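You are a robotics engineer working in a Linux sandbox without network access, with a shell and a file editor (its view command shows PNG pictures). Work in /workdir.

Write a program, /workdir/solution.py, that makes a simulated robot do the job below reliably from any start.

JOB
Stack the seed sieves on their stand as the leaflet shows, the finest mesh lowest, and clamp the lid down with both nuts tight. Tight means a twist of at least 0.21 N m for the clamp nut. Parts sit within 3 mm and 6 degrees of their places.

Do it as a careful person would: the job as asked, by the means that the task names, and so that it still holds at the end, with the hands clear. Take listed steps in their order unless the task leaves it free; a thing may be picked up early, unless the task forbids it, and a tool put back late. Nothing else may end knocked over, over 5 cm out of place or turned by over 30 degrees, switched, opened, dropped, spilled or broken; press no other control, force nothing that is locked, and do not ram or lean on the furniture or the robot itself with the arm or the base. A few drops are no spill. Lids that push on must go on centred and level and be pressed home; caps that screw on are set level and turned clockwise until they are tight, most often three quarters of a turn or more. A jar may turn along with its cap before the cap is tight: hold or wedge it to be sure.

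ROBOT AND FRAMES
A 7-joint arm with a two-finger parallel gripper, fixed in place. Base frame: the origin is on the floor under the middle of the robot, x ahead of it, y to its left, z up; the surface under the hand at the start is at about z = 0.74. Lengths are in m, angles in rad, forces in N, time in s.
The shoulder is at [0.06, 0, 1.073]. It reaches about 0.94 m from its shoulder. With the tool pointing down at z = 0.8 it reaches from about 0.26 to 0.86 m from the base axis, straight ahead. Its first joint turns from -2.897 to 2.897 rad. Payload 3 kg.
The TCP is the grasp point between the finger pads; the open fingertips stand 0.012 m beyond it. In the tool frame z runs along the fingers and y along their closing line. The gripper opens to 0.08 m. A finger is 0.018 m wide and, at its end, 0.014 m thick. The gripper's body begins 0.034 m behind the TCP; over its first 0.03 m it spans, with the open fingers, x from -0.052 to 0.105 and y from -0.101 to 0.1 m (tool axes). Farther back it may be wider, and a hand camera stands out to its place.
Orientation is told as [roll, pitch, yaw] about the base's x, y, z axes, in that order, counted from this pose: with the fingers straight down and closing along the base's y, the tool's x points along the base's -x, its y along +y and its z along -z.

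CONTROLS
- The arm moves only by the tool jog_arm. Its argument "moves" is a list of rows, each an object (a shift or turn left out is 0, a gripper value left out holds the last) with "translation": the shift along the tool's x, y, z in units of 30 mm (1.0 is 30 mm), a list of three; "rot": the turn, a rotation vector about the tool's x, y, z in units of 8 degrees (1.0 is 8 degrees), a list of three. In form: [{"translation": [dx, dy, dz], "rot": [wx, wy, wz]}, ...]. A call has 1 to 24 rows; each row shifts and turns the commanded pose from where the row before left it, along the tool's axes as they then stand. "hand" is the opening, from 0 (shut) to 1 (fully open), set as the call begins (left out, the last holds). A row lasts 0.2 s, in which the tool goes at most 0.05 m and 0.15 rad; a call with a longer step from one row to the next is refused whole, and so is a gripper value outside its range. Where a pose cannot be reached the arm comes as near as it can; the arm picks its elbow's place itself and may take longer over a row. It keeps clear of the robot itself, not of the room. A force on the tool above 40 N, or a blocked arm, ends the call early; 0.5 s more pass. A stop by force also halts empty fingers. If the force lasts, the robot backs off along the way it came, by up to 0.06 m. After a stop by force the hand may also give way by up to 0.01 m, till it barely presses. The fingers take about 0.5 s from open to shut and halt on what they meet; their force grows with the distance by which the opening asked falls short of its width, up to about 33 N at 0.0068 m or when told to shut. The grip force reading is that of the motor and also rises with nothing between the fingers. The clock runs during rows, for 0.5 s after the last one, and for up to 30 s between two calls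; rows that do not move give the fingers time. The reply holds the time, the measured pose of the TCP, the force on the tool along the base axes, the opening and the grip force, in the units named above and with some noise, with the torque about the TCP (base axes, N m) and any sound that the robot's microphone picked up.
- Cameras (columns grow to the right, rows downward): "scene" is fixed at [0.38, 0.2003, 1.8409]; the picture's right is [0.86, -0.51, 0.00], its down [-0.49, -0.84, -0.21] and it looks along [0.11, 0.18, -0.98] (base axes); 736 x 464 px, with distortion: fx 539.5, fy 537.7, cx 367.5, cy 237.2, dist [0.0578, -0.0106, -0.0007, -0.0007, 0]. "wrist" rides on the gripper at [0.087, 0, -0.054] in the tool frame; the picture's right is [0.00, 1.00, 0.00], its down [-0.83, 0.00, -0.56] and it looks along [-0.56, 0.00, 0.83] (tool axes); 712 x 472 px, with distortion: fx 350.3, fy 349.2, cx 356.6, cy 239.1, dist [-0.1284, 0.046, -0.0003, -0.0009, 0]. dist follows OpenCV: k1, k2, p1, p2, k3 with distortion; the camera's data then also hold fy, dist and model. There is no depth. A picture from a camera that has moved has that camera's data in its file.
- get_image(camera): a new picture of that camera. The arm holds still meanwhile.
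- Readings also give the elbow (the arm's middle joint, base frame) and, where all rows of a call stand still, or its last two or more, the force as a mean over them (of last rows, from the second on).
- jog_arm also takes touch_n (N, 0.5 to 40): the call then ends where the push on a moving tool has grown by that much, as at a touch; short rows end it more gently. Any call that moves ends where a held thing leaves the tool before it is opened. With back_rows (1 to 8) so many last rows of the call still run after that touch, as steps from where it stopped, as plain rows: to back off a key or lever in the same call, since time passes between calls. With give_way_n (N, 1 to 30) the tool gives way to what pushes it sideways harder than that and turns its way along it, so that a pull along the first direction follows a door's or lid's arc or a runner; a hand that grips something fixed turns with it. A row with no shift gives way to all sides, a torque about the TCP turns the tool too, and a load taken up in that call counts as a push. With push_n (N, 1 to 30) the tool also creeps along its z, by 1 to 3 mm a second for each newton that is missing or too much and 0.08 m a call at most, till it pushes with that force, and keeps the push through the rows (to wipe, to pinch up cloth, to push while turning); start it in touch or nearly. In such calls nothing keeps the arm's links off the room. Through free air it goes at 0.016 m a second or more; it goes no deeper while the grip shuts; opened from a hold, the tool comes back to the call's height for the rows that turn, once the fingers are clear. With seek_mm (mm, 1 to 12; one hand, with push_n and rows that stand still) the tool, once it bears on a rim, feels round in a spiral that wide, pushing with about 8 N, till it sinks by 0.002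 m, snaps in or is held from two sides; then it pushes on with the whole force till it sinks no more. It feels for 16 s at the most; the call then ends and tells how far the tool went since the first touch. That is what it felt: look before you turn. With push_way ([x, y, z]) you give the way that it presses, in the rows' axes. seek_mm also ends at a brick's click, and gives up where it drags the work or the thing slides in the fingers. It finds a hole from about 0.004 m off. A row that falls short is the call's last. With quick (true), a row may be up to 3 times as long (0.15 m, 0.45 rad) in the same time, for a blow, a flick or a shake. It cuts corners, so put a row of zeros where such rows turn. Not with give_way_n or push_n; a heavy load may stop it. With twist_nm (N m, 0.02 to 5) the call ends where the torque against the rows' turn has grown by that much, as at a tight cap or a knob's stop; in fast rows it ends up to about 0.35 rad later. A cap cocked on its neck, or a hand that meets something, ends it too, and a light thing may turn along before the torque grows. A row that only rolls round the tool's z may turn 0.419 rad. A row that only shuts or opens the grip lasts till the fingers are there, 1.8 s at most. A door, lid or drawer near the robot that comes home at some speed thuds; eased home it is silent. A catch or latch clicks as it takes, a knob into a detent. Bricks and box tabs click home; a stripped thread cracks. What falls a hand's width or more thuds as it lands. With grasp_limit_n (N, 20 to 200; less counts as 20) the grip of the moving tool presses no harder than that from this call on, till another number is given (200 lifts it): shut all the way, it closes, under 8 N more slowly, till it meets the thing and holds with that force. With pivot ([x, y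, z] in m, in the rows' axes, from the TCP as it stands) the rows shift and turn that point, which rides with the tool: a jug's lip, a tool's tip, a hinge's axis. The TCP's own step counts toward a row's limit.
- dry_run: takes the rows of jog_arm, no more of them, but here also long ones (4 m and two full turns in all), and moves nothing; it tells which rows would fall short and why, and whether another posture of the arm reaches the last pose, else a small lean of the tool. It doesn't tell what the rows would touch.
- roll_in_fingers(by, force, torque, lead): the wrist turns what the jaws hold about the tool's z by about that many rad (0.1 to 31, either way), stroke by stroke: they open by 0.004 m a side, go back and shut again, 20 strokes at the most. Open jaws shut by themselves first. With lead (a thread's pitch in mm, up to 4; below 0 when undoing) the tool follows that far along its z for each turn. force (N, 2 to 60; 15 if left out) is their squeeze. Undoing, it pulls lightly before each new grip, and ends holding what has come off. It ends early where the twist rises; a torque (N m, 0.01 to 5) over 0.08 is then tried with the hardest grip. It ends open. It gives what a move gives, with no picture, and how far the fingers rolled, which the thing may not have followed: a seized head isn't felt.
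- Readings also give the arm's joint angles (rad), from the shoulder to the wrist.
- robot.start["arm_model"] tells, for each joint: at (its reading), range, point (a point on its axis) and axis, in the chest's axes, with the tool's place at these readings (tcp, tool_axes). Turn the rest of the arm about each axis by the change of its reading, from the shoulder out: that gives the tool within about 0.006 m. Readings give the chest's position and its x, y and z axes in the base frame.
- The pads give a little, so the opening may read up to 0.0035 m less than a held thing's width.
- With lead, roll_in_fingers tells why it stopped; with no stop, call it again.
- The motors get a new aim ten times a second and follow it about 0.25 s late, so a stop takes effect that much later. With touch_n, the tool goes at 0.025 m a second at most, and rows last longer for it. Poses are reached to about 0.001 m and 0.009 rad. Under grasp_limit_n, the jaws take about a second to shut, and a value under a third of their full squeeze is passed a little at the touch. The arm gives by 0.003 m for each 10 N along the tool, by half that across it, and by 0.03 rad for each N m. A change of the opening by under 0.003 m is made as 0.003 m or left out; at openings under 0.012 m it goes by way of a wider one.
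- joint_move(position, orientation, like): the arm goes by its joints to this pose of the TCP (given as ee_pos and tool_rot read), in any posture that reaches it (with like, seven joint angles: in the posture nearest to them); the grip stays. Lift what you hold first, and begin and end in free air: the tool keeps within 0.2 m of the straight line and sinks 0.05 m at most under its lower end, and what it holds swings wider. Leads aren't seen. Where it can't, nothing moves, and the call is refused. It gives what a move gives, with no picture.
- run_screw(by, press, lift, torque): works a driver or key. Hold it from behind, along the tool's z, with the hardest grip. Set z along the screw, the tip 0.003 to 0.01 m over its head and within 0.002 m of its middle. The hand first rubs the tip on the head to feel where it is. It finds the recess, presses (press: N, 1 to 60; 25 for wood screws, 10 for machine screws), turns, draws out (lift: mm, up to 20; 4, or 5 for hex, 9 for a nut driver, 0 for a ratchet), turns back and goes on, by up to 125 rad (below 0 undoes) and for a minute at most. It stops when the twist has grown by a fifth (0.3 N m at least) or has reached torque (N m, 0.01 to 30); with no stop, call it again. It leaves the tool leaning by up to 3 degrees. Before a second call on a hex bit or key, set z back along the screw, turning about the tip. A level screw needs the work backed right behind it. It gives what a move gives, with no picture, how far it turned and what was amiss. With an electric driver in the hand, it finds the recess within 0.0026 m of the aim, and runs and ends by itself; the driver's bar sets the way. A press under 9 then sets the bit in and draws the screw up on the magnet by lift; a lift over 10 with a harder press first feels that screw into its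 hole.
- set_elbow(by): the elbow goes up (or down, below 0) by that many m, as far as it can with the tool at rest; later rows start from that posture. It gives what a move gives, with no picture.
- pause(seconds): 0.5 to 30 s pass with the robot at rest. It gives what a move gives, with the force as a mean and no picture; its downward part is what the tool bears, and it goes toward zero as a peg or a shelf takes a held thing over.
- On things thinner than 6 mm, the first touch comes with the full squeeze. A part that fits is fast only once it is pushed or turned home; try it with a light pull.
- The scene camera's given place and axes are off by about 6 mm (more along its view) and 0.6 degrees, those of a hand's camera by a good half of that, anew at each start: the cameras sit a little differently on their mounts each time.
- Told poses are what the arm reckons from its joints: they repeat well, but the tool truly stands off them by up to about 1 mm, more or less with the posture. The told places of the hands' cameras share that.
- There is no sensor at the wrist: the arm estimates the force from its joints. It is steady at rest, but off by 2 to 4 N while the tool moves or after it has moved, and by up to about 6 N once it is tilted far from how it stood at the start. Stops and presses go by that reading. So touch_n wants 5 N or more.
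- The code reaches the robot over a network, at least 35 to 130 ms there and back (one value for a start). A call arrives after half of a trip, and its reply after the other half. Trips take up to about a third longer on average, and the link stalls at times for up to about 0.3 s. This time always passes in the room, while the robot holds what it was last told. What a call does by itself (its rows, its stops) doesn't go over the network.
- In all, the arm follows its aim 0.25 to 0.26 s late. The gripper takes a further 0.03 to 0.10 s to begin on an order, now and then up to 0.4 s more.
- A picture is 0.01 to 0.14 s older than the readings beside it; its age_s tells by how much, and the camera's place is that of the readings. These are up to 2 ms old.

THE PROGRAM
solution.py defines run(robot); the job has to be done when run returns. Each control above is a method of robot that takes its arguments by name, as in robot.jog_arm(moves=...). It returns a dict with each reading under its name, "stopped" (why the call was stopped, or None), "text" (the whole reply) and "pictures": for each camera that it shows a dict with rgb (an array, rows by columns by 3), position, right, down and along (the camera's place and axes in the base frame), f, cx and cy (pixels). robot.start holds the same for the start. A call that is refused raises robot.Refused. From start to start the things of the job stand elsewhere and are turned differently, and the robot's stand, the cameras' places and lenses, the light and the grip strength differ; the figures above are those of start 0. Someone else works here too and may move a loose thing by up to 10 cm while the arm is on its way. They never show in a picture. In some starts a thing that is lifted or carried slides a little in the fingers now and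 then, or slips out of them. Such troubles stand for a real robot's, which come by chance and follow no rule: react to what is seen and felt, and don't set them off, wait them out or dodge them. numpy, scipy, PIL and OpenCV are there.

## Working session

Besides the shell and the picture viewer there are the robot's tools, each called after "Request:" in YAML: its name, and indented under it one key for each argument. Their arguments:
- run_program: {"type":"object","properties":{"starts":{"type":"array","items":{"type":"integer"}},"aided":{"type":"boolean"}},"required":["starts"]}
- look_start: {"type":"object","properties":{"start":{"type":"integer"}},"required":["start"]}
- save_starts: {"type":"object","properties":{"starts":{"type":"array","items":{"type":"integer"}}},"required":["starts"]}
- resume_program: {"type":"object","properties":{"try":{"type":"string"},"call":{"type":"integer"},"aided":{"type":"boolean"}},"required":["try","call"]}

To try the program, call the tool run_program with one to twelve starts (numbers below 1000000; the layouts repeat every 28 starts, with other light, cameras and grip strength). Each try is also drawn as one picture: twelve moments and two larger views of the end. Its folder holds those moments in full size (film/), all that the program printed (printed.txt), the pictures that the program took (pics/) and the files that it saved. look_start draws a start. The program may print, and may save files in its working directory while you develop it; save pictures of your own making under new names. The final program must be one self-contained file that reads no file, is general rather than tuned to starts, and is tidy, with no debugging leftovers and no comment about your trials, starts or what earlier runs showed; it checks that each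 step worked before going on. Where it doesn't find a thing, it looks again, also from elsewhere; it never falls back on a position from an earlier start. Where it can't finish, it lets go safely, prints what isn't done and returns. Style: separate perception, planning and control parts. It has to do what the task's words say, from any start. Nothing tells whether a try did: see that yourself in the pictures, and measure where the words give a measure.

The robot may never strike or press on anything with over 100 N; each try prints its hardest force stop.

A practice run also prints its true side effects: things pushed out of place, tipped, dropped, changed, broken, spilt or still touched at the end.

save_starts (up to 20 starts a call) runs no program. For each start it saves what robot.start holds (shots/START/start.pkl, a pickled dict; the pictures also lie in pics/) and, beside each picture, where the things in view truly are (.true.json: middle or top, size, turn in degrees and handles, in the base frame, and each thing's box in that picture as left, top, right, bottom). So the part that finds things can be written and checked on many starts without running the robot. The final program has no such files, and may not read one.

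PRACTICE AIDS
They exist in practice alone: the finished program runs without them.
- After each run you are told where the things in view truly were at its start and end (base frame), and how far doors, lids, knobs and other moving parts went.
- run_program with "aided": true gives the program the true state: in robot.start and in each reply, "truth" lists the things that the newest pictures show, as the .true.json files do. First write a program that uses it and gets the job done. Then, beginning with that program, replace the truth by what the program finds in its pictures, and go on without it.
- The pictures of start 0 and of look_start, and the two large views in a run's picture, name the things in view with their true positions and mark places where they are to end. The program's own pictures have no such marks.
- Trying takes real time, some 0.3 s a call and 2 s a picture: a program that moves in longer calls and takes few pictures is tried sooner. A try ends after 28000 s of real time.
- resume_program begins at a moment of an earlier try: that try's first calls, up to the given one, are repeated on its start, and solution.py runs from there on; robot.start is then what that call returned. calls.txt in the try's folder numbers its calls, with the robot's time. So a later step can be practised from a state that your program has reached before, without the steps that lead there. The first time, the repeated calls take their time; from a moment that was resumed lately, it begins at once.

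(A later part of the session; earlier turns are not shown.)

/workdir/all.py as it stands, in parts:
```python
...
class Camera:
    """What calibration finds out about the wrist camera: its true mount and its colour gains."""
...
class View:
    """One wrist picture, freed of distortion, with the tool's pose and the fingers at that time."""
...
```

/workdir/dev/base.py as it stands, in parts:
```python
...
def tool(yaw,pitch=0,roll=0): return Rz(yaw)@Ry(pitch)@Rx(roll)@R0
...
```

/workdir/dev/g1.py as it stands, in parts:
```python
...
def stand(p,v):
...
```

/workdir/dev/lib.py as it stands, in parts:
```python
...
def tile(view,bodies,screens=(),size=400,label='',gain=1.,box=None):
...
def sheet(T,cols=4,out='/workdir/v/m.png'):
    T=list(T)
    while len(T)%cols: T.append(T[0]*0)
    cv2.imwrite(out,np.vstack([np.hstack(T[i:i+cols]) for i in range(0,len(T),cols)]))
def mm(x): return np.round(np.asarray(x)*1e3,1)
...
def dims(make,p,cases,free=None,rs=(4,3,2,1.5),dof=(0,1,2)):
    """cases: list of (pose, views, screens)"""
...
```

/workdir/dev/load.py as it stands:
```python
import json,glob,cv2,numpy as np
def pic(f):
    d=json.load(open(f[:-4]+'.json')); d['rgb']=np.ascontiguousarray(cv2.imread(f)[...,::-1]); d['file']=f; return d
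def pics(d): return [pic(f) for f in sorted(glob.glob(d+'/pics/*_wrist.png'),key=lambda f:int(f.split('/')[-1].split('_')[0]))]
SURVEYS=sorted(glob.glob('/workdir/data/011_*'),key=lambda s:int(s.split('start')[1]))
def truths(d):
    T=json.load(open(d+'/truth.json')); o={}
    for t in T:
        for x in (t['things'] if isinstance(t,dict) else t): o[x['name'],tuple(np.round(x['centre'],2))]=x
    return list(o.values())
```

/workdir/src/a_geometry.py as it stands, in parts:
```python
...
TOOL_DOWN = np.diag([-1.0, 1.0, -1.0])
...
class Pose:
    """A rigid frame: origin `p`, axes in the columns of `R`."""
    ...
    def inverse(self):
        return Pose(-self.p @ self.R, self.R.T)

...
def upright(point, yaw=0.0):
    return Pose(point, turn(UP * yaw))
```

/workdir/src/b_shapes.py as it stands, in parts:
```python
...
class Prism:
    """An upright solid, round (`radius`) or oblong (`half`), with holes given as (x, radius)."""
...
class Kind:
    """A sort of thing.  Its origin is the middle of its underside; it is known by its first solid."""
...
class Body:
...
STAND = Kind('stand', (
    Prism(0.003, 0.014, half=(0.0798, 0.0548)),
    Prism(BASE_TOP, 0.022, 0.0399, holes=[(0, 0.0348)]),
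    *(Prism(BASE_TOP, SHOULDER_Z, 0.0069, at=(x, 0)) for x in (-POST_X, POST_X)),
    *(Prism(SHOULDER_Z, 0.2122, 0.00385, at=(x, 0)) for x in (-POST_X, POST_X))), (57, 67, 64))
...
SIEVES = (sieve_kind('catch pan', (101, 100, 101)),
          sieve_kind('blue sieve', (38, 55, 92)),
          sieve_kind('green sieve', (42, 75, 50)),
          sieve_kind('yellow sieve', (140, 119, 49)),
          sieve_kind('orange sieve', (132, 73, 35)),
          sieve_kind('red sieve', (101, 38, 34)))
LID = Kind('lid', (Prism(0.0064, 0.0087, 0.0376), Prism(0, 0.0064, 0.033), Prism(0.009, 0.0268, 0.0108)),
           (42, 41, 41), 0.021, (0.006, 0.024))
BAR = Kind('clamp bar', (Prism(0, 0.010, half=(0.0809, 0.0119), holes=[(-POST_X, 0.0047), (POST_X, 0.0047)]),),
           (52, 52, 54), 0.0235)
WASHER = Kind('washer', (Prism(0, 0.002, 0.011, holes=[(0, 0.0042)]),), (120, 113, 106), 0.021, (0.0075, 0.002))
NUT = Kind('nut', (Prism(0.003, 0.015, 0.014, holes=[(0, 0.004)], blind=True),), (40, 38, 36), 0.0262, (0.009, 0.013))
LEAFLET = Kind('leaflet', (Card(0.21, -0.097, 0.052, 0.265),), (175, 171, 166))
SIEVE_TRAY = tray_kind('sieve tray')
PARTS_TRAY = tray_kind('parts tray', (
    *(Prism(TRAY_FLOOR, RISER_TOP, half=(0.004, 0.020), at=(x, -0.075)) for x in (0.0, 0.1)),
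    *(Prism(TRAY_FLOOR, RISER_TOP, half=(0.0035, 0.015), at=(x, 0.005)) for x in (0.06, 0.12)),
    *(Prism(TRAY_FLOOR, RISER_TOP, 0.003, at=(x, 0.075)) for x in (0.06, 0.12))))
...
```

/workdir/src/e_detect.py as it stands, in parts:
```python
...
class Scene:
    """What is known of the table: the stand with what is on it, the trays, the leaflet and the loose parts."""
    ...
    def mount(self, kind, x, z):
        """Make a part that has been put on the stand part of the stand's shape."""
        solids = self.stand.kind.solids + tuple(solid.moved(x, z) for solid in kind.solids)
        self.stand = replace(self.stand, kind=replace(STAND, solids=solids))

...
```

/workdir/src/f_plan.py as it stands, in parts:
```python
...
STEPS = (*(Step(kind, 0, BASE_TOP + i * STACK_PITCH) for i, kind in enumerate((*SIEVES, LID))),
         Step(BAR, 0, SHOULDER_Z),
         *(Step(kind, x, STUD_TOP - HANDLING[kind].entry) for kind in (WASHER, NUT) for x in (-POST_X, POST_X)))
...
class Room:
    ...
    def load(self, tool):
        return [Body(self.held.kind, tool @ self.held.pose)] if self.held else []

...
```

Request:
run_program:
  starts: [8]
  aided: true

```text
start 8: the program ran to its end; ended at 369 s after 239 calls; force stops 0; side effects: sv bar is still touched; picture: runs/012_start8/film.png
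truly, at the start (base frame, m): sieve stand middle [0.598, 0.207, 0.846], turned -70.0 degrees; catch pan middle [0.694, 0.409, 0.76], turned -78.0 degrees; blue sieve middle [0.543, 0.592, 0.76], turned -78.0 degrees; green sieve middle [0.672, 0.512, 0.76], turned -78.0 degrees; yellow sieve middle [0.565, 0.375, 0.76], turned 41.0 degrees; orange sieve middle [0.65, 0.614, 0.76], turned -78.0 degrees; red sieve middle [0.564, 0.489, 0.76], turned -78.0 degrees; sieve lid middle [0.722, -0.035, 0.758], turned -7.0 degrees; clamp bar middle [0.654, -0.116, 0.758], turned -80.0 degrees; steel washer middle [0.734, -0.112, 0.754], turned -80.0 degrees; steel washer middle [0.745, -0.171, 0.754], turned -80.0 degrees; clamp nut middle [0.859, -0.076, 0.747], turned -71.0 degrees; clamp nut middle [0.763, 0.095, 0.752], turned -157.0 degrees
truly, at the end (base frame, m): sieve stand middle [0.598, 0.207, 0.846], turned -70.0 degrees; catch pan middle [0.598, 0.207, 0.771], turned -13.0 degrees; blue sieve middle [0.598, 0.207, 0.795], turned -119.0 degrees; green sieve middle [0.598, 0.207, 0.819], turned -109.0 degrees; yellow sieve middle [0.599, 0.208, 0.843], turned 73.0 degrees; orange sieve middle [0.599, 0.208, 0.867], turned -106.0 degrees; red sieve middle [0.599, 0.209, 0.891], turned -114.0 degrees; sieve lid middle [0.6, 0.209, 0.913], turned 17.0 degrees; clamp bar middle [0.601, 0.207, 0.956], turned -71.0 degrees; clamp nut middle [0.763, 0.095, 0.752], turned -157.0 degrees; clamp parts tray middle [0.718, -0.054, 0.746], turned -80.0 degrees; sieve tray middle [0.618, 0.5, 0.744], turned -78.0 degrees; sieve leaflet middle [0.925, 0.336, 0.873], turned -70.0 degrees
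.0) j [0.548, 0.763, -0.766, 1.951, 0.768, 0.756, -2.421]
[206 328s] jog_arm [ 653.7 -115.6  763.2] w 23.5 F [-0.8, -0.2, 2.5] 
[208 329s]   f67 in_hand clamp bar m0.62 d[-0.4  0.  -0.4] r[ 2. -2. -1.] ERR [ 0.1 -0.1  0.3] tilt 0|0
[208 329s] INSTALL the clamp bar
[211 336s]   f68 in_hand clamp bar m0.67 d[-0. -0. -0.] r[2. 1. 0.] ERR [-0.2  0.4 -0.2] tilt 0|0
[211 336s]   f69 refit_stand stand m0.51 d[0.8 0.3 0.1] r[ 0.  0. -0.] ERR [ 1.1 -0.1  0.7] tilt 0|0
[213 338s]   f70 in_hand clamp bar m0.67 d[0.1 0.  0. ] r[-2. -0.  0.] ERR [-0.   0.1  0.1] tilt 0|0
[213 338s]   f71 refit_stand stand m0.46 d[ 0.7  0.  -0.4] r[ 0.  0. -9.] ERR [ 1.8 -0.   0.4] tilt 0|0
[215 341s] jog_arm [600.2 208.8 962.8] w 23.5 F [-0.9, -0.1, 2.3] stopped in row 4: touch
[217 343s] jog_arm [601.4 208.6 963. ] w 23.5 F [-2.8, 0.4, 4.2] stopped in row 5: touch
[219 345s] jog_arm [600.2 209.6 962.8] w 23.5 F [-0.8, -0.3, 1.8] stopped in row 4: touch
[221 348s] jog_arm [599.8 209.6 962.9] w 23.5 F [-1.1, -0.4, 0.9] stopped in row 5: touch
[223 350s] jog_arm [599.1 208.9 962.5] w 23.5 F [-2.6, -0.6, 0.5] stopped in row 5: touch
[225 352s] jog_arm [599.1 208.8 961.8] w 23.5 F [-1.5, 1.1, 1.6] stopped in row 4: touch
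[227 355s] jog_arm [600.7 208.1 962.4] w 23.5 F [-1.7, 0.5, 0.3] stopped in row 5: touch
[229 357s] jog_arm [601.9 209.2 963.1] w 23.5 F [-1.6, 0.4, 2.4] stopped in row 5: touch
[231 360s] jog_arm [600.9 210.5 963.1] w 23.5 F [-0.8, -0.5, 2.5] stopped in row 5: touch
[233 362s] jog_arm [599.3 210.8 962.9] w 23.5 F [-1.0, 0.9, 1.4] stopped in row 5: touch
[235 364s] jog_arm [598.7 209.  962.7] w 23.5 F [-2.5, 0.5, 2.4] stopped in row 5: touch
[237 367s] jog_arm [599.8 207.6 961.8] w 23.8 F [-1.4, 0.8, 0.6] stopped in row 5: touch
[239 369s] jog_arm [600.5 207.9 961.5] w 23.8 F [-2.1, 0.4, 0.7] stopped in row 4: touch
[239 369s] TROUBLE the clamp bar does not go home
Traceback (most recent call last):
  File "solution.py", line 1379, in run
    try: globals().get('experiment', _run)(_Spy(robot))
         ~~~~~~~~~~~~~~~~~~~~~~~~~~~~~~~~~^^^^^^^^^^^^^
  File "solution.py", line 1308, in run
    Job(robot).run()
    ~~~~~~~~~~~~~~^^
  File "solution.py", line 1297, in run
    self.install(step)
    ~~~~~~~~~~~~^^^^^^
  File "solution.py", line 1363, in g
    try: r = f(s, *a, **k)
             ~^^^^^^^^^^^^
  File "solution.py", line 1269, in install
    raise Trouble(f'{step} does not go home')
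<run_path>.Trouble: the clamp bar does not go home

[239 369s] END cpu 41 pics 52
```

```bash
cd /workdir; cp runs/012_start8/log.pkl data/012_8.pkl; cut -c1-170 runs/012_start8/printed.txt | head -120 | grep -v "grasp" ; grep grasp runs/012_start8/printed.txt | awk 'NR%3==0' | cut -c1-200
```

```text
[0 0s] SURVEY
[1 1s]   f0 find_stand stand m0.48 d[ 5.5 -3.2 -2.5] r[ 0.  0. 37.] ERR [ 1.5 -0.2 -2.5] tilt 0|0
[9 14s]   f3 find_stand stand m0.54 d[-1.4  2.3 -1. ] r[ 0.  0. 32.] ERR [ 0.6 -0.7 -1. ] tilt 0|0
[9 14s]   f6 find_surroundings leaflet m0.80 d[10.  -0.7  0. ] r[0. 0. 2.] ERR [ 1.5 -1.  -0.5] tilt 0|0
[9 14s]   f7 find_surroundings sieve tray m0.50 d[-5.   1.9  0. ] r[  0.   0. -13.] ERR [ 0.1 -1.1  0.5] tilt 0|0
[9 14s]   f8 find_surroundings parts tray m0.45 d[-7.8  8.9  0. ] r[ 0.  0. -3.] ERR [ 0.6 -0.8  0.5] tilt 0|0
[9 14s]   find_parts lid 0.65 [723. -36. 744.]; red  0.59 [565. 489. 744.]; oran 0.59 [651. 612. 744.]; yell 0.64 [565. 374. 744.]; gree 0.57 [673. 511. 744.]; blue 0.61 
[9 14s] FETCH catch pan
[12 38s]   f9 track_part catch pan m0.59 d[-0.6  0.3  0.2] r[-6. 11. -0.] ERR [ 0.  -0.4 -1.2] tilt 1|0
[14 40s]   f10 track_part catch pan m0.60 d[-0.1  0.1  0.4] r[ 18. -11.   0.] ERR [-0.3 -0.5 -0.8] tilt 0|0
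[19 48s] jog_arm [668.6 435.3 767.1] w 3.7 F [-1.1, 0.6, 2.4] 
[21 50s]   f11 in_hand catch pan m0.53 d[-0.5  0.4 -0. ] r[-5. -4.  0.] ERR [ 0.5 -0.4 -0.4] tilt 0|0
[21 50s] INSTALL the catch pan
[25 62s]   f12 in_hand catch pan m0.54 d[-0.1  0.1 -0.1] r[-3. -3. -0.] ERR [-0.  -0.5 -0.2] tilt 0|0
[25 62s]   f13 refit_stand stand m0.52 d[-1.   0.8  0.9] r[ 0.  0. -6.] ERR [-0.4  0.1 -0.1] tilt 0|0
[29 70s]   f14 in_hand catch pan m0.55 d[ 0.1  0.3 -0.2] r[-5. -1. -0.] ERR [-0.7  0.1 -0.6] tilt 0|0
[29 70s]   f15 refit_stand stand m0.48 d[ 0.5 -0.2 -0.2] r[0. 0. 5.] ERR [ 0.1 -0.1 -0.3] tilt 0|0
[31 73s] jog_arm [563.6 195.9 778.3] w 3.7 F [-1.1, 0.1, 2.2] stopped in row 7: touch
[34 76s]   f16 in_place catch pan m0.60 d[ 0.1  0.3 -0.1] r[-2. -3. -0.] ERR [ 0.1 -0.7 -0.5] tilt 0|0
[34 76s] FETCH blue sieve
[39 85s]   f17 track_part blue sieve m0.64 d[-0.1  0.8  1.3] r[-26. -19.   0.] ERR [-0.1 -0.4 -0.1] tilt 1|0
[41 86s]   f18 track_part blue sieve m0.59 d[-0.3 -0.3 -0.2] r[-0. 10. -0.] ERR [-0.2 -0.7 -0.3] tilt 0|0
[46 94s] jog_arm [524.  560.2 769.4] w 3.7 F [-1.0, -0.1, 2.3] 
[48 96s]   f19 in_hand blue sieve m0.50 d[-1.3  0.2 -0.1] r[8. 9. 0.] ERR [0.5 0.3 0.1] tilt 1|0
[48 96s] INSTALL the blue sieve
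[52 105s]   f20 in_hand blue sieve m0.51 d[ 0.4  0.  -0.1] r[-4.  0. -0.] ERR [-0.2 -0.   0.4] tilt 0|1
[52 105s]   f21 refit_stand stand m0.48 d[-0.1 -0.1  0.2] r[ 0.  0. -2.] ERR [-0.1 -0.2 -0.1] tilt 0|0
[56 110s]   f22 in_hand blue sieve m0.49 d[-0.   0.1  0. ] r[-1. -0. -0.] ERR [0.5 0.3 0.3] tilt 0|1
[56 110s]   f23 refit_stand stand m0.45 d[0.1 0.2 0.2] r[0. 0. 2.] ERR [0.1 0.  0.1] tilt 0|0
[58 113s] jog_arm [563.2 195.7 804.8] w 3.7 F [-1.4, 1.5, 2.9] stopped in row 7: touch
[61 117s]   f24 in_place blue sieve m0.56 d[-0.9  0.1 -0.5] r[3. 4. 0.] ERR [ 0.3  0.1 -0.5] tilt 0|0
[61 117s] FETCH green sieve
[66 126s]   f25 track_part green sieve m0.57 d[-0.6  0.1  1.4] r[-26.  11.  -0.] ERR [ 0.2 -0.9 -0.1] tilt 0|0
[68 128s]   f26 track_part green sieve m0.54 d[ 0.  -0.2  0.4] r[-2.  6.  0.] ERR [ 0.3 -1.   0.3] tilt 0|0
[73 136s] jog_arm [647.5 483.5 769.5] w 3.4 F [-0.8, 0.1, 3.4] 
[75 138s]   f27 in_hand green sieve m0.45 d[-0.5  0.4  0.5] r[-6.  8. -0.] ERR [-0.  -0.1 -0.3] tilt 1|1
[75 138s] INSTALL the green sieve
[79 147s]   f28 in_hand green sieve m0.50 d[0.1 0.  0.1] r[-2.  2.  0.] ERR [ 0.4 -0.2  0.2] tilt 1|1
[79 147s]   f29 refit_stand stand m0.47 d[-0.4 -0.5 -0.2] r[0. 0. 1.] ERR [-0.4 -0.5 -0.1] tilt 0|0
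[83 151s]   f30 in_hand green sieve m0.43 d[-0.2 -0.1  0. ] r[-1. -4.  0.] ERR [ 0.1 -0.1 -0.7] tilt 0|1
[83 151s]   f31 refit_stand stand m0.46 d[-0.1  0.2  0.1] r[0. 0. 2.] ERR [-0.5 -0.3 -0.1] tilt 0|0
[85 155s] jog_arm [563.2 196.3 828.4] w 3.4 F [-0.5, -0.1, 1.7] stopped in row 7: touch
[88 158s]   f32 in_place green sieve m0.51 d[-0.1  0.4 -0.4] r[0. 4. 0.] ERR [-0.5  0.1 -0.6] tilt 0|0
[88 158s] FETCH yellow sieve
[93 166s]   f33 track_part yellow sieve m0.69 d[-0.7  0.1  1. ] r[ 0.  5. -0.] ERR [-0.2 -0.7 -0.2] tilt 0|0
[95 167s]   f34 track_part yellow sieve m0.65 d[-0.   0.   0.1] r[-1. -1.  0.] ERR [-0.3 -0.7 -0.1] tilt 0|0
[100 175s] jog_arm [529.3 383.4 769.5] w 3.1 F [0.2, 0.8, 3.8] 
[102 177s]   f35 in_hand yellow sieve m0.51 d[-0.3  0.6 -0.4] r[ 2. -2. -0.] ERR [-0.1 -0.4  0.2] tilt 0|0
[102 177s] INSTALL the yellow sieve
[106 187s]   f36 in_hand yellow sieve m0.48 d[0.  0.1 0.1] r[-6. -2.  0.] ERR [ 0.3 -0.3  0.5] tilt 1|1
[106 187s]   f37 refit_stand stand m0.46 d[ 0.5  0.1 -0.1] r[ 0.  0. -2.] ERR [ 0.  -0.2 -0.1] tilt 0|0
[110 194s]   f38 in_hand yellow sieve m0.41 d[0.2 0.  2.1] r[ 2.  2. -0.] ERR [-0.1 -0.8  0. ] tilt 0|0
[110 194s]   f39 refit_stand stand m0.47 d[-0.  -0.2  0.4] r[0. 0. 1.] ERR [-0.  -0.4  0.3] tilt 0|0
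[112 197s] jog_arm [564.8 195.6 854.5] w 3.1 F [-3.0, -0.1, 6.1] stopped in row 7: touch
[115 200s]   f40 in_place yellow sieve m0.48 d[ 0.9 -0.1 -0.2] r[-15.   3.   0.] ERR [-0.  -0.3  0. ] tilt 1|0
[115 200s] FETCH orange sieve
[120 208s]   f41 track_part orange sieve m0.64 d[-0.2  1.7  1.2] r[-16.  -1.  -0.] ERR [ 0.8 -0.1 -0.1] tilt 0|0
[122 210s]   f42 track_part orange sieve m0.60 d[-0.2 -0.2 -0.1] r[-10.   4.   0.] ERR [ 0.6 -0.1 -0.3] tilt 0|0
[127 218s] jog_arm [625.6 588.3 769.7] w 3.1 F [-2.4, 1.7, 3.7] 
[129 220s]   f43 in_hand orange sieve m0.48 d[-0.   0.4  1.2] r[ 4.  9. -0.] ERR [ 0.6  0.2 -1.1] tilt 9|9
[129 220s] INSTALL the orange sieve
[133 228s]   f44 in_hand orange sieve m0.47 d[ 0.1  0.3 -0.6] r[ -5. -10.   0.] ERR [ 0.5 -0.6  0.6] tilt 0|1
[133 228s]   f45 refit_stand stand m0.53 d[-0.   0.1  0.1] r[ 0.  0. -0.] ERR [-0.  -0.3  0.4] tilt 0|0
[137 234s]   f46 in_hand orange sieve m0.45 d[-0.2 -0.2  0.7] r[ 2.  8. -0.] ERR [ 0.5 -0.1 -0.4] tilt 0|0
[137 234s]   f47 refit_stand stand m0.46 d[ 0.5  0.1 -0.2] r[ 0.  0. -3.] ERR [ 0.4 -0.2  0.2] tilt 0|0
[139 238s] jog_arm [565.4 196.5 877.6] w 3.1 F [-1.0, 0.2, 1.7] stopped in row 7: touch
[142 241s]   f48 in_place orange sieve m0.46 d[0.9 0.4 0. ] r[-12.   4.  -0.] ERR [ 0.3 -0.6  0.1] tilt 1|0
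[142 241s] FETCH red sieve
[147 247s]   f49 track_part red sieve m0.59 d[ 0.  -0.5  1.7] r[-10. -14.   0.] ERR [ 0.7 -0.5  0.4] tilt 1|0
[149 249s]   f50 track_part red sieve m0.56 d[-0.2 -0.3 -0.3] r[-3.  6. -0.] ERR [ 0.5 -0.7  0.1] tilt 0|0
[154 257s] jog_arm [543.2 460.  769.7] w 3.7 F [-0.8, 0.5, 3.7] 
[156 259s]   f51 in_hand red sieve m0.50 d[-0.3  0.1  0.4] r[ 8.  4. -0.] ERR [-0.3 -0.1 -0.7] tilt 0|0
[156 259s] INSTALL the red sieve
[160 267s]   f52 in_hand red sieve m0.52 d[0.2 0.  0. ] r[-2.  2.  0.] ERR [ 0.5 -0.3 -0.1] tilt 0|1
[160 267s]   f53 refit_stand stand m0.50 d[-0.4 -0.1  0.4] r[0. 0. 2.] ERR [-0.  -0.2  0.6] tilt 0|0
[164 270s]   f54 in_hand red sieve m0.45 d[-0.   0.1  0. ] r[-3. -2.  0.] ERR [ 0.7 -0.3  0.1] tilt 0|1
[164 270s]   f55 refit_stand stand m0.45 d[0.5 0.3 0.1] r[ 0.  0. -5.] ERR [0.5 0.  0.7] tilt 0|0
[166 274s] jog_arm [564.7 197.7 900.9] w 3.7 F [-0.7, -0.3, 2.3] stopped in row 7: touch
[169 277s]   f56 in_place red sieve m0.50 d[ 0.8  0.8 -0.9] r[-8. -5.  0.] ERR [ 0.2 -1.  -0.3] tilt 1|0
[169 277s] FETCH lid
[174 285s]   f57 track_part lid m0.78 d[ 0.3  1.2 -1.8] r[-8.  0. -0.] ERR [ 1.   0.1 -2.2] tilt 0|0
[176 287s]   f58 track_part lid m0.70 d[-0.2 -0.   0.4] r[10. -8. -0.] ERR [ 0.8 -0.1 -1.8] tilt 1|0
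[181 294s] jog_arm [723.2 -34.5 768.9] w 21.1 F [-0.6, 0.2, 2.9] 
[183 296s]   f59 in_hand lid m0.48 d[ 0.6 -0.5 -1.7] r[11. 48. -0.] ERR [ 0.5 -0.2 -1.4] tilt 2|0
[183 296s] INSTALL the lid
[187 304s]   f60 in_hand lid m0.51 d[ 0.8  0.5 -0.7] r[-12. -36.  -0.] ERR [-0.5 -0.8 -0. ] tilt 2|2
[187 304s]   f61 refit_stand stand m0.44 d[-0.  -0.5  0. ] r[ 0.  0. -4.] ERR [ 0.5 -0.5  0.7] tilt 0|0
[189 305s]   f62 in_hand lid m0.51 d[ 0.1  0.  -0. ] r[0. 1. 0.] ERR [ 0.3 -0.8  0. ] tilt 0|0
[189 305s]   f63 refit_stand stand m0.44 d[-0.2  0.2 -0.1] r[ 0.  0. -2.] ERR [ 0.3 -0.3  0.6] tilt 0|0
[191 309s] jog_arm [600.3 209.7 923.6] w 21.1 F [-1.1, 0.6, 1.4] stopped in row 7: touch
[194 312s]   f64 in_place lid m0.59 d[ 1.1  0.6 -0.7] r[10. -6. -0.] ERR [-0.6 -1.9  0.3] tilt 1|0
[194 312s] FETCH clamp bar
[199 318s]   f65 track_part clamp bar m0.55 d[-0.2 -0.1  0. ] r[ 0.  0. -2.] ERR [-0.5 -1.2 -0.4] tilt 0|0
[201 320s]   f66 track_part clamp bar m0.53 d[-0.1  0.4  0. ] r[ 0.  0. -1.] ERR [-0.7 -0.9 -0.4] tilt 0|0
[206 328s] jog_arm [ 653.7 -115.6  763.2] w 23.5 F [-0.8, -0.2, 2.5] 
[208 329s]   f67 in_hand clamp bar m0.62 d[-0.4  0.  -0.4] r[ 2. -2. -1.] ERR [ 0.1 -0.1  0.3] tilt 0|0
[14 40s]   grasp (array([ 0.621,  0.749,  0.768,  0.126, -0.002,  0.003]), 'z', 24.0) j [0.878, 0.979, -0.367, 1.274, 0.358, 0.972, -0.464]
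[41 86s]   grasp (array([ 0.877,  0.727,  0.769,  1.754, -0.001, -0.003]), 'z', 24.0) j [1.079, 0.885, -0.258, 1.417, 0.257, 0.86, -1.885]
[68 128s]   grasp (array([ 0.687,  0.762,  0.769,  1.754, -0.004,  0.002]), 'z', 24.0) j [0.911, 1.03, -0.34, 1.171, 0.347, 0.991, -1.906]
[95 167s]   grasp (array([ 0.684,  0.606,  0.769,  0.652, -0.002,  0.006]), 'z', 24.0) j [1.07, 0.597, -0.387, 1.984, 0.365, 0.634, -0.888]
[122 210s]   grasp (array([ 0.805,  0.815,  0.769,  1.571, -0.004, -0.154]), 'z', 24.0) j [1.002, 1.175, -0.365, 0.948, 0.415, 0.911, -1.724]
[149 249s]   grasp (array([ 0.76 ,  0.666,  0.769,  1.755, -0.007,  0.002]), 'z', 24.0) j [1.222, 0.78, -0.518, 1.716, 0.513, 0.778, -2.059]
[176 287s]   grasp (array([-0.053,  0.664,  0.769,  0.873,  0.01 , -0.007]), 'z', 26.0) j [0.621, 0.909, -0.787, 1.695, 0.801, 0.895, -1.326]
[201 320s]   grasp (array([-0.194,  0.605,  0.763,  1.941,  0.   ,  0.   ]), 'z', 10.0) j [0.548, 0.763, -0.766, 1.951, 0.768, 0.756, -2.421]
```

View /workdir/runs/012_start8/film.png

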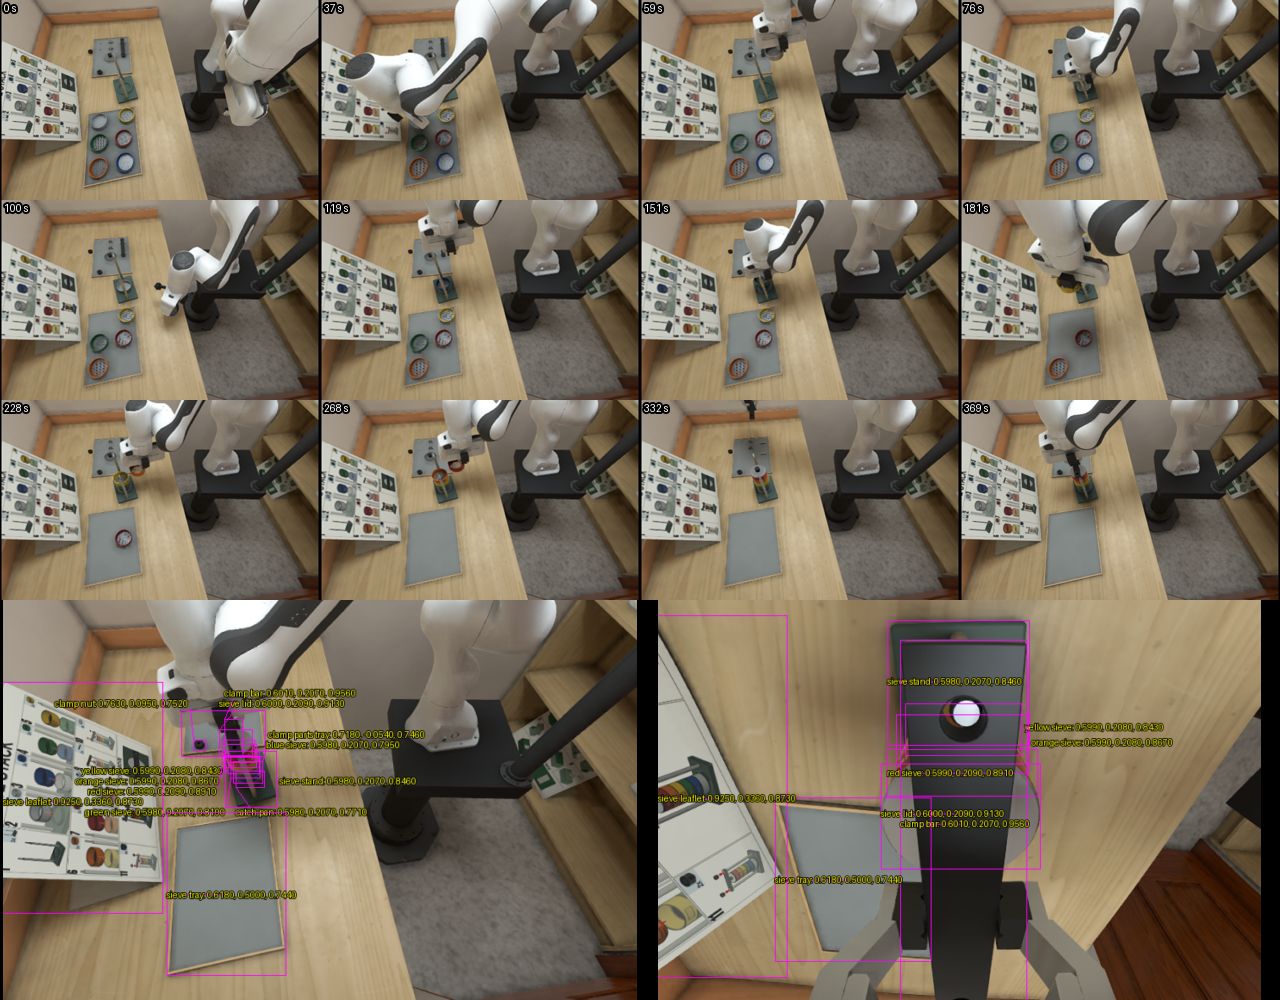

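```bash
cd /workdir/dev && ls ../data/*.pkl ../src && cat > rl.py <<'E'
from lib import *
KINDS={k.name:k for k in (STAND,*SIEVES,LID,BAR,WASHER,NUT,LEAFLET,SIEVE_TRAY,PARTS_TRAY)}
class Log:
    def __init__(s,n):
        import os
        f=f'/workdir/data/{n}.pkl'
        if not os.path.exists(f): os.system(f"cp /workdir/runs/{n.replace('_','_start')}/log.pkl {f}")
        s.d=pickle.load(open(f,'rb')); s.cam=Camera(); s.cam.mount=Pose(*s.d['mount']); s.cam.gains=np.float32(s.d['gains']); s.fits=s.d['fits']; s.calls=s.d['calls']; s.c={}
    def view(s,n):
        if n not in s.c:
            v=s.d['views'][n]; p=dict(v['pic']); p['rgb']=cv2.imdecode(np.frombuffer(p['png'],np.uint8),1); s.c[n]=View(p,s.cam,v['opening']); s.c[n].rgb=p['rgb']; s.c[n].truth=v['truth']; s.c[n].n=n
        return s.c[n]
    def body(s,b):
        B=Body(KINDS[b[0]],Pose(b[2],b[3]),b[4])
        if b[0]=='stand':
            sc=Scene(); sc.stand=B
            for st in STEPS:
                if len(sc.stand.kind.solids)<b[1]: sc.mount(st.kind,st.x,st.z)
            B=sc.stand
        return B
    def show(s,ids,cols=3,size=480,gain=1.4):
        T=[]
        for i in ids:
            f=s.fits[i]; T.append(tile(s.view(f['views'][-1]),[s.body(f['end'])],[s.body(b) for b in f['screens']],size=size,label=f"f{i} {f['who']} {f['end'][0]} {f['end'][4]:.2f}",gain=gain))
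        sheet(T,cols)
    def pics(s,ns,cols=2,k=1):
        T=[cv2.resize(s.view(n).rgb[...,::-1],None,fx=k,fy=k,interpolation=cv2.INTER_AREA) for n in ns]
        for t,n in zip(T,ns): cv2.putText(t,str(n),(3,14),0,.5,(0,255,255),1)
        sheet(T,cols)
E
python3 - <<'E'
from rl import *
L=Log('012_8')
for c in L.calls[183:195]+L.calls[208:216]: print(c[0],c[1],c[2],mm(c[3].get('ee_pos',0)),c[3].get('tool_rot'))
for i in (58,59,60,62,63,64,70,71): f=L.fits[i]; b=L.body(f['end']); print(i,f['who'],mm(b.pose.p),round(b.pose.yaw,4),mm(L.view(f['views'][-1]).tool.p))
L.show([38,58,59,62,64,71])
E
```

```text
../data/012_8.pkl

../src:
a_geometry.py
b_shapes.py
c_view.py
d_calib.py
e_detect.py
f_plan.py
g_control.py
184 jog_arm {'moves': 12} [560.4 -25.5 972.9] [0.002, 0.0, 0.819]
185 jog_arm {'moves': 11} [527.9 180.8 973.4] [0.007, 0.0, 1.246]
186 jog_arm {'moves': 4} [599.3 208.9 972.5] [0.017, -0.046, 1.246]
187 get_image {'camera': 'wrist'} 0.0 None
188 jog_arm {'moves': 2} [600.  209.3 942.2] [-0.002, -0.014, 1.246]
189 get_image {'camera': 'wrist'} 0.0 None
190 jog_arm {'moves': 3} [600.1 210.2 932.9] [-0.002, -0.012, 1.238]
191 jog_arm {'moves': 7, 'touch_n': 6} [600.3 209.7 923.6] [0.0, -0.012, 1.238]
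192 jog_arm {'moves': 4, 'hand': 0.5} [600.3 209.8 923.6] [0.0, -0.012, 1.238]
193 jog_arm {'moves': 6} [600.  210.3 963.5] [-0.002, -0.012, 1.238]
194 get_image {'camera': 'wrist'} 0.0 None
195 jog_arm {'moves': 1} [600.1 209.8 999.4] [-0.002, -0.012, 1.238]
209 jog_arm {'moves': 10} [ 653.7 -115.1 1005.2] [0.009, 0.002, 1.745]
210 jog_arm {'moves': 18} [ 598.7  208.9 1005. ] [0.003, 0.007, 1.909]
211 get_image {'camera': 'wrist'} 0.0 None
212 jog_arm {'moves': 2} [599.5 208.6 975.6] [0.004, 0.005, 1.91]
213 get_image {'camera': 'wrist'} 0.0 None
214 jog_arm {'moves': 3} [600.6 209.3 965.3] [0.004, 0.005, 1.901]
215 jog_arm {'moves': 17, 'touch_n': 6} [600.2 208.8 962.8] [0.003, 0.002, 1.901]
216 jog_arm {'moves': 1} [601.3 208.9 966.8] [0.003, 0.002, 1.901]
58 track_part [722.9 -34.9 742.8] -0.0 [723.6 -34.6 817.5]
59 in_hand [722.3 -35.6 794.2] -0.0013 [722.8 -34.4 818.7]
60 in_hand [598.4 207.7 948.6] 0.4257 [599.2 208.7 972.4]
62 in_hand [599.3 207.2 918.6] 0.4254 [599.9 209.2 942.4]
63 refit_stand [598.3 206.7 740.6] -1.2303 [599.9 209.2 942.4]
64 in_place [599.4 207.3 899.9] -1.2302 [600.1 210.2 963.4]
70 in_hand [600.  208.1 965.1] -1.2328 [599.7 208.9 975.3]
71 refit_stand [599.8 207.  740.4] -1.2399 [599.7 208.9 975.3]
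```

View /workdir/v/m.png

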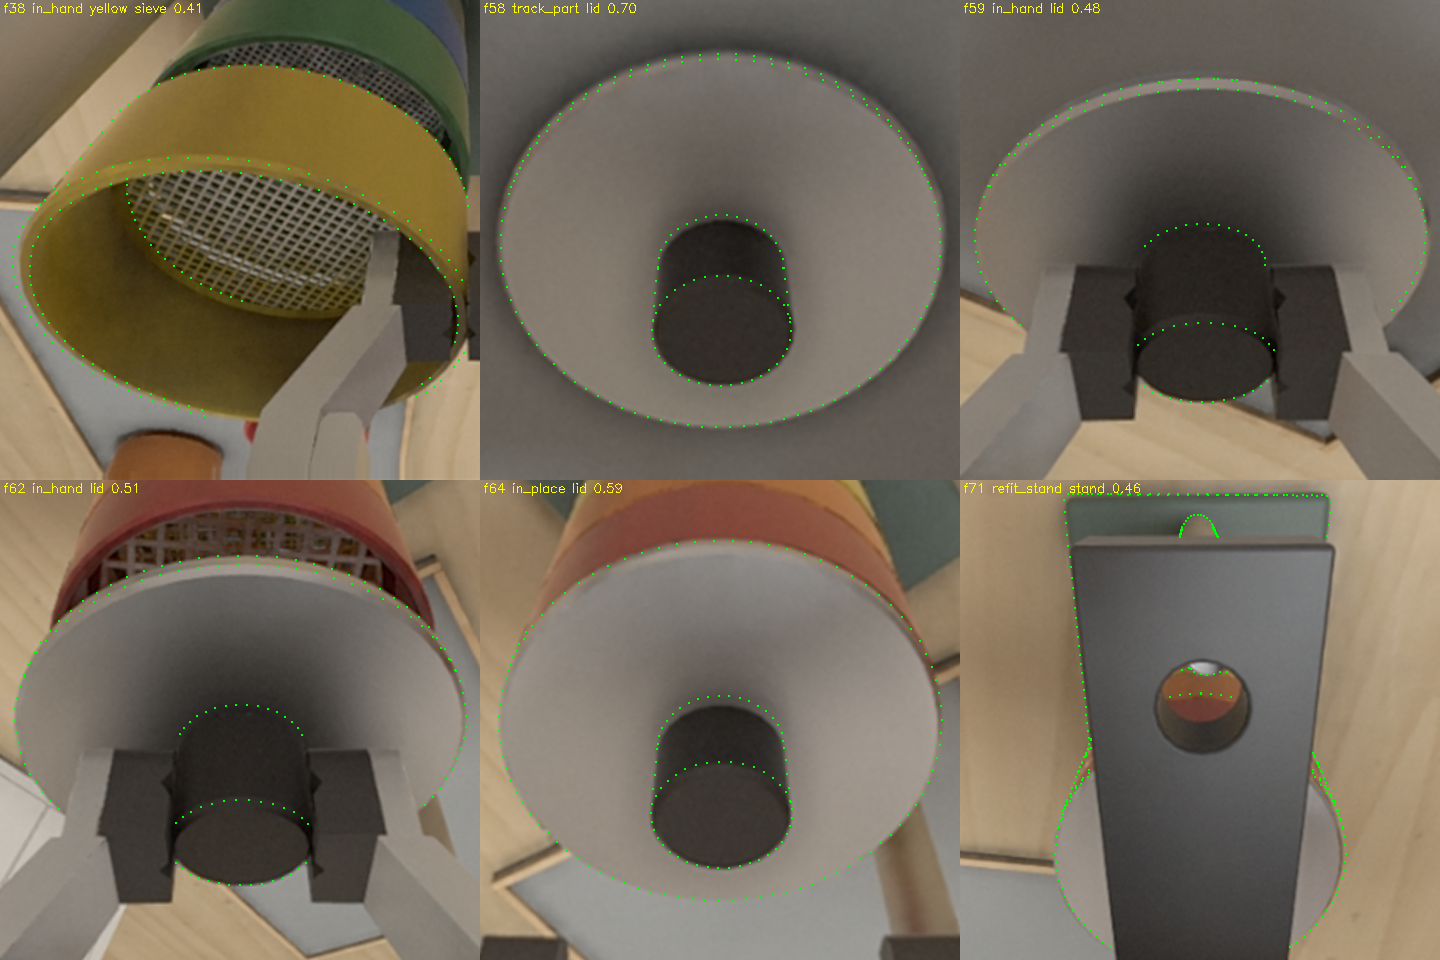

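```bash
cd /workdir/dev && python3 - <<'E'
from rl import *
L=Log('012_8')
print({x['name']:(x['size'],x['foot_top_z']) for n in L.d['views'] if n<10 for x in L.d['views'][n]['truth']})
ns=sorted(L.d['views']); print(ns[:6])
S=[L.view(n) for n in ns[1:5]]
def case(i,z,extra=S):
    f=L.fits[i]; b=L.body(f['end']); return (upright([*b.pose.p[:2],z],b.pose.yaw),[L.view(n) for n in f['views']]+extra,[L.body(x) for x in f['screens']][:2])
C=[case(i,.7447) for i in (18,26,34,42,50)]
mk=lambda p:Kind('s',(Prism(p['b'],p['t'],p['r'],holes=[(0,p['h'])],blind=True),Prism(p['sb'],.007,p['s'])))
B=dims(mk,dict(b=.0063,t=.0299,r=.0379,h=.0355,sb=0,s=.0317),C,dof=(0,1),free=['b','t','r','h'])
C2=[case(58,.7447),case(64,.900,[])]
mk=lambda p:Kind('l',(Prism(p['b'],p['t'],p['r']),Prism(p['kb'],p['kt'],p['k'])))
B2=dims(mk,dict(b=.0055,t=.008,r=.0372,kb=.009,kt=.026,k=.0108),C2,dof=(0,1))
T=[tile(C[2][1][1],[B[2]],size=750,gain=1.5),tile(C[2][1][3],[B[2]],size=750,gain=1.5),tile(C2[0][1][1],[B2[0]],size=750,gain=1.6),tile(C2[1][1][0],[B2[1]],size=750,gain=1.6)]
sheet(T,2)
E
```

```text
{'sieve stand': ([0.16, 0.11, 0.213], [0.74, 0.953]), 'catch pan': ([0.077, 0.077, 0.03], [0.745, 0.775]), 'blue sieve': ([0.077, 0.077, 0.03], [0.745, 0.775]), 'green sieve': ([0.077, 0.077, 0.03], [0.745, 0.775]), 'yellow sieve': ([0.077, 0.077, 0.03], [0.745, 0.775]), 'orange sieve': ([0.077, 0.077, 0.03], [0.745, 0.775]), 'red sieve': ([0.077, 0.077, 0.03], [0.745, 0.775]), 'sieve lid': ([0.076, 0.076, 0.027], [0.745, 0.772]), 'clamp bar': ([0.162, 0.024, 0.01], [0.753, 0.763]), 'steel washer': ([0.022, 0.022, 0.002], [0.753, 0.755]), 'clamp nut': ([0.028, 0.028, 0.015], [0.745, 0.76]), 'clamp parts tray': ([0.33, 0.24, 0.013], [0.74, 0.753]), 'sieve leaflet': ([0.42, 0.193, 0.265], [0.74, 1.005]), 'sieve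 tray': ([0.33, 0.24, 0.009], [0.74, 0.749])}
[0, 3, 5, 7, 9, 12]
{'b': 2.23, 't': 29.78, 'r': 37.89, 'h': 35.5} poses [[-0.0, 0.14], [-0.14, 0.3], [0.27, 0.23], [0.02, 0.14], [-0.04, 0.29]] res 0.34
{'b': 6.45, 't': 8.59, 'r': 37.44, 'kb': 10.75, 'kt': 26.08, 'k': 10.77} poses [[-0.83, -0.81], [0.14, 0.39]] res 0.19
```

View /workdir/v/m.png

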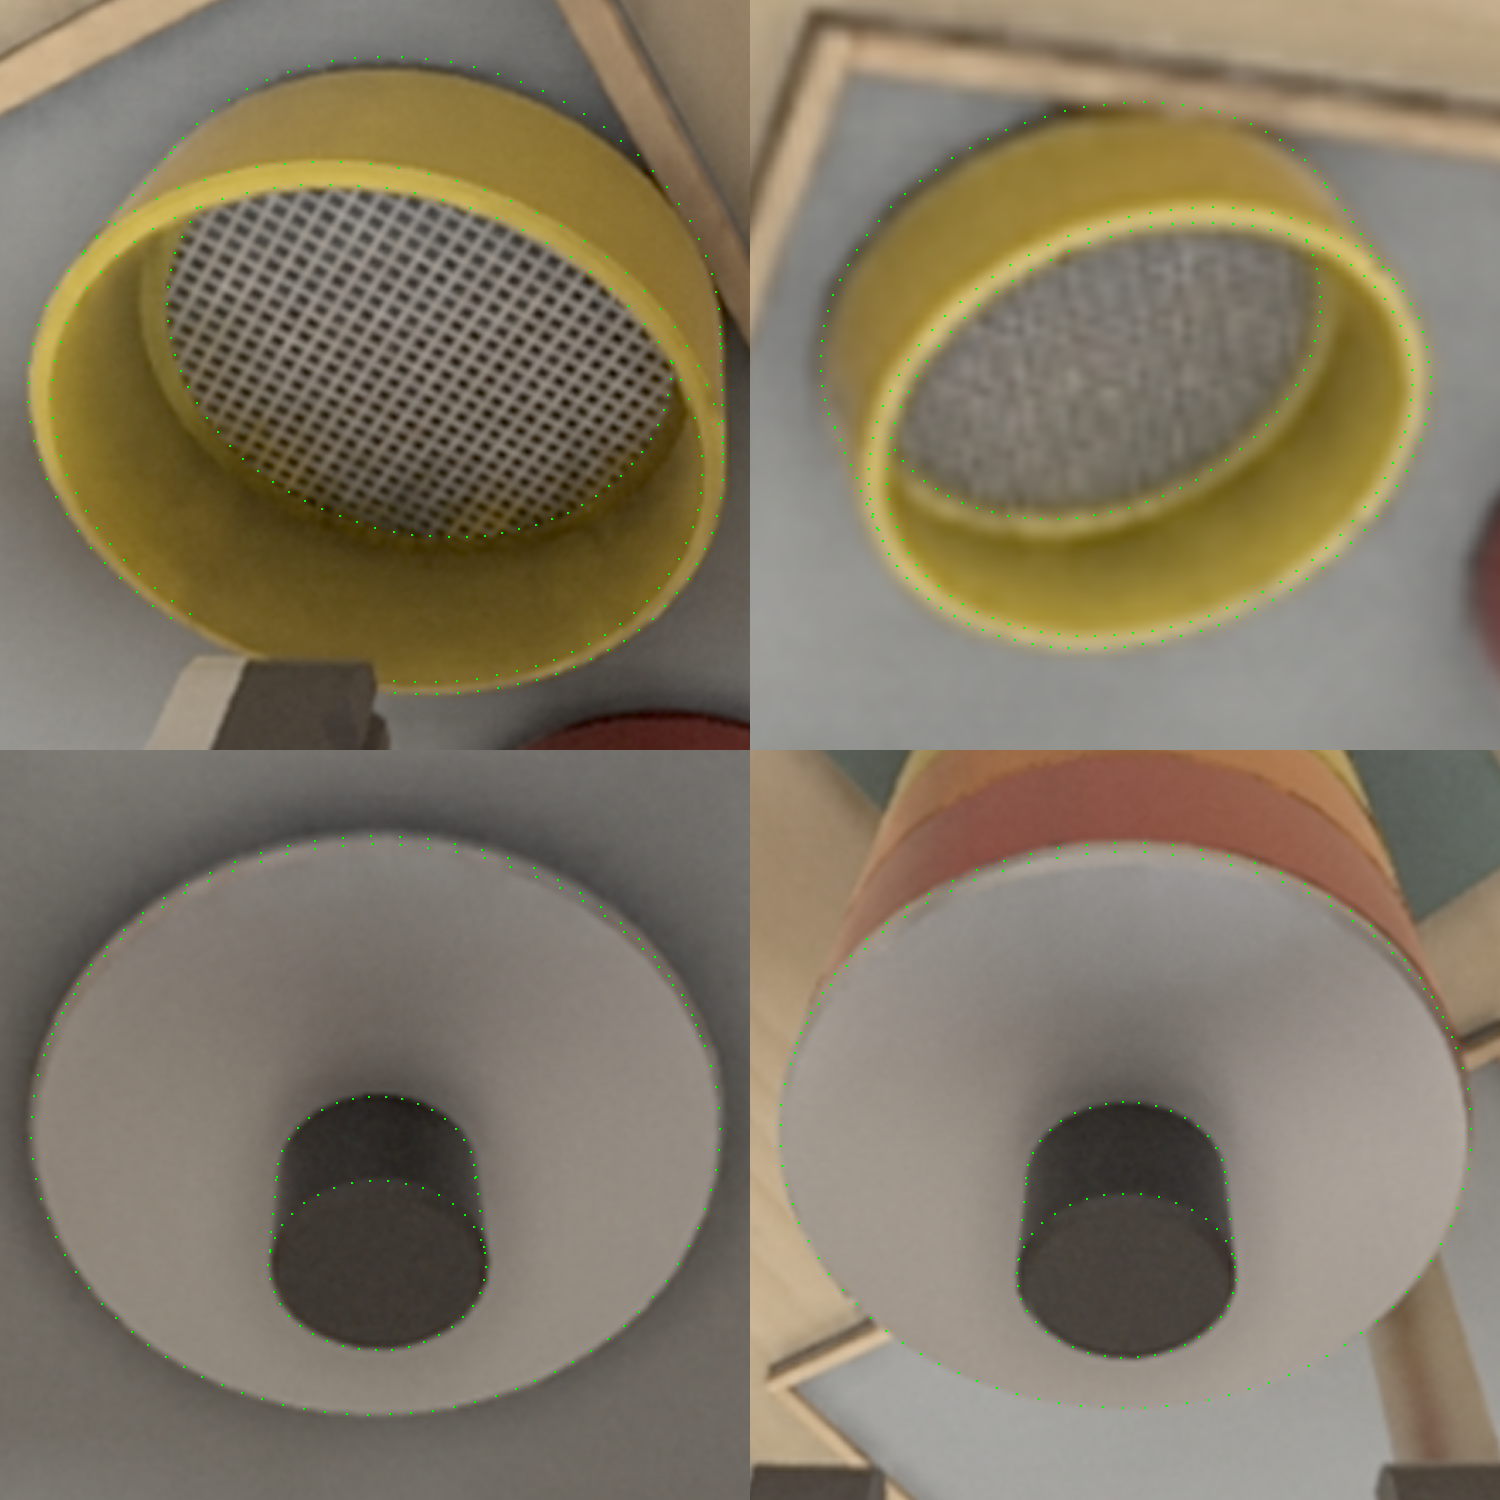

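```bash
cd /workdir/dev && python3 - <<'E'
from rl import *
L=Log('012_8')
C=[]
for i,n in ((18,46),(26,73),(34,100),(50,154)):
    f=L.fits[i]; b=L.body(f['end']); c=L.calls[n-1][3]; tool=Pose(c['ee_pos'],Rotation.from_euler('xyz',c['tool_rot']).as_matrix()@TOOL_DOWN)
    h=tool.inverse()@upright([*b.pose.p[:2],.7447]); print(mm(h.p))
    for j in (1,2,4):
        g=L.fits[i+j]; v=L.view(g['views'][0]); C.append((v.tool@Pose([h.p[0],-.0365,h.p[2]],TOOL_DOWN),[v],[L.body(x) for x in g['screens']]))
mk=lambda p:Kind('s',(Prism(p['b'],p['t'],p['r'],holes=[(0,p['h'])],blind=True),Prism(p['sb'],p['b'],p['s'],holes=[(0,.0317)],blind=True)))
B=dims(mk,dict(b=.0063,t=.0294,r=.0381,h=.0355,sb=0.0003,s=.034),C,dof=(0,1),rs=(3,2,1.5),free=['b','t','r','h','s'])
sheet([tile(C[i][1][0],[B[i]],C[i][2],size=700,gain=1.7) for i in (3,6,7,10)],2)
E
```

```text
[  1.3 -36.2  24.9]
[  1.4 -37.   24.7]
[  0.6 -36.6  24.7]
[  0.8 -35.5  24.8]
{'b': 7.84, 't': 30.61, 'r': 37.28, 'h': 35.31, 's': 31.91} poses [[1.15, -1.33], [-0.47, -0.66], [-0.57, -0.83], [-0.18, -1.04], [-0.68, -0.87], [-0.76, -0.96], [-1.45, -0.7], [-0.79, -1.39], [-0.86, -1.93], [0.37, -1.42], [-0.55, -1.4], [-0.56, -1.48]] res 0.11
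```

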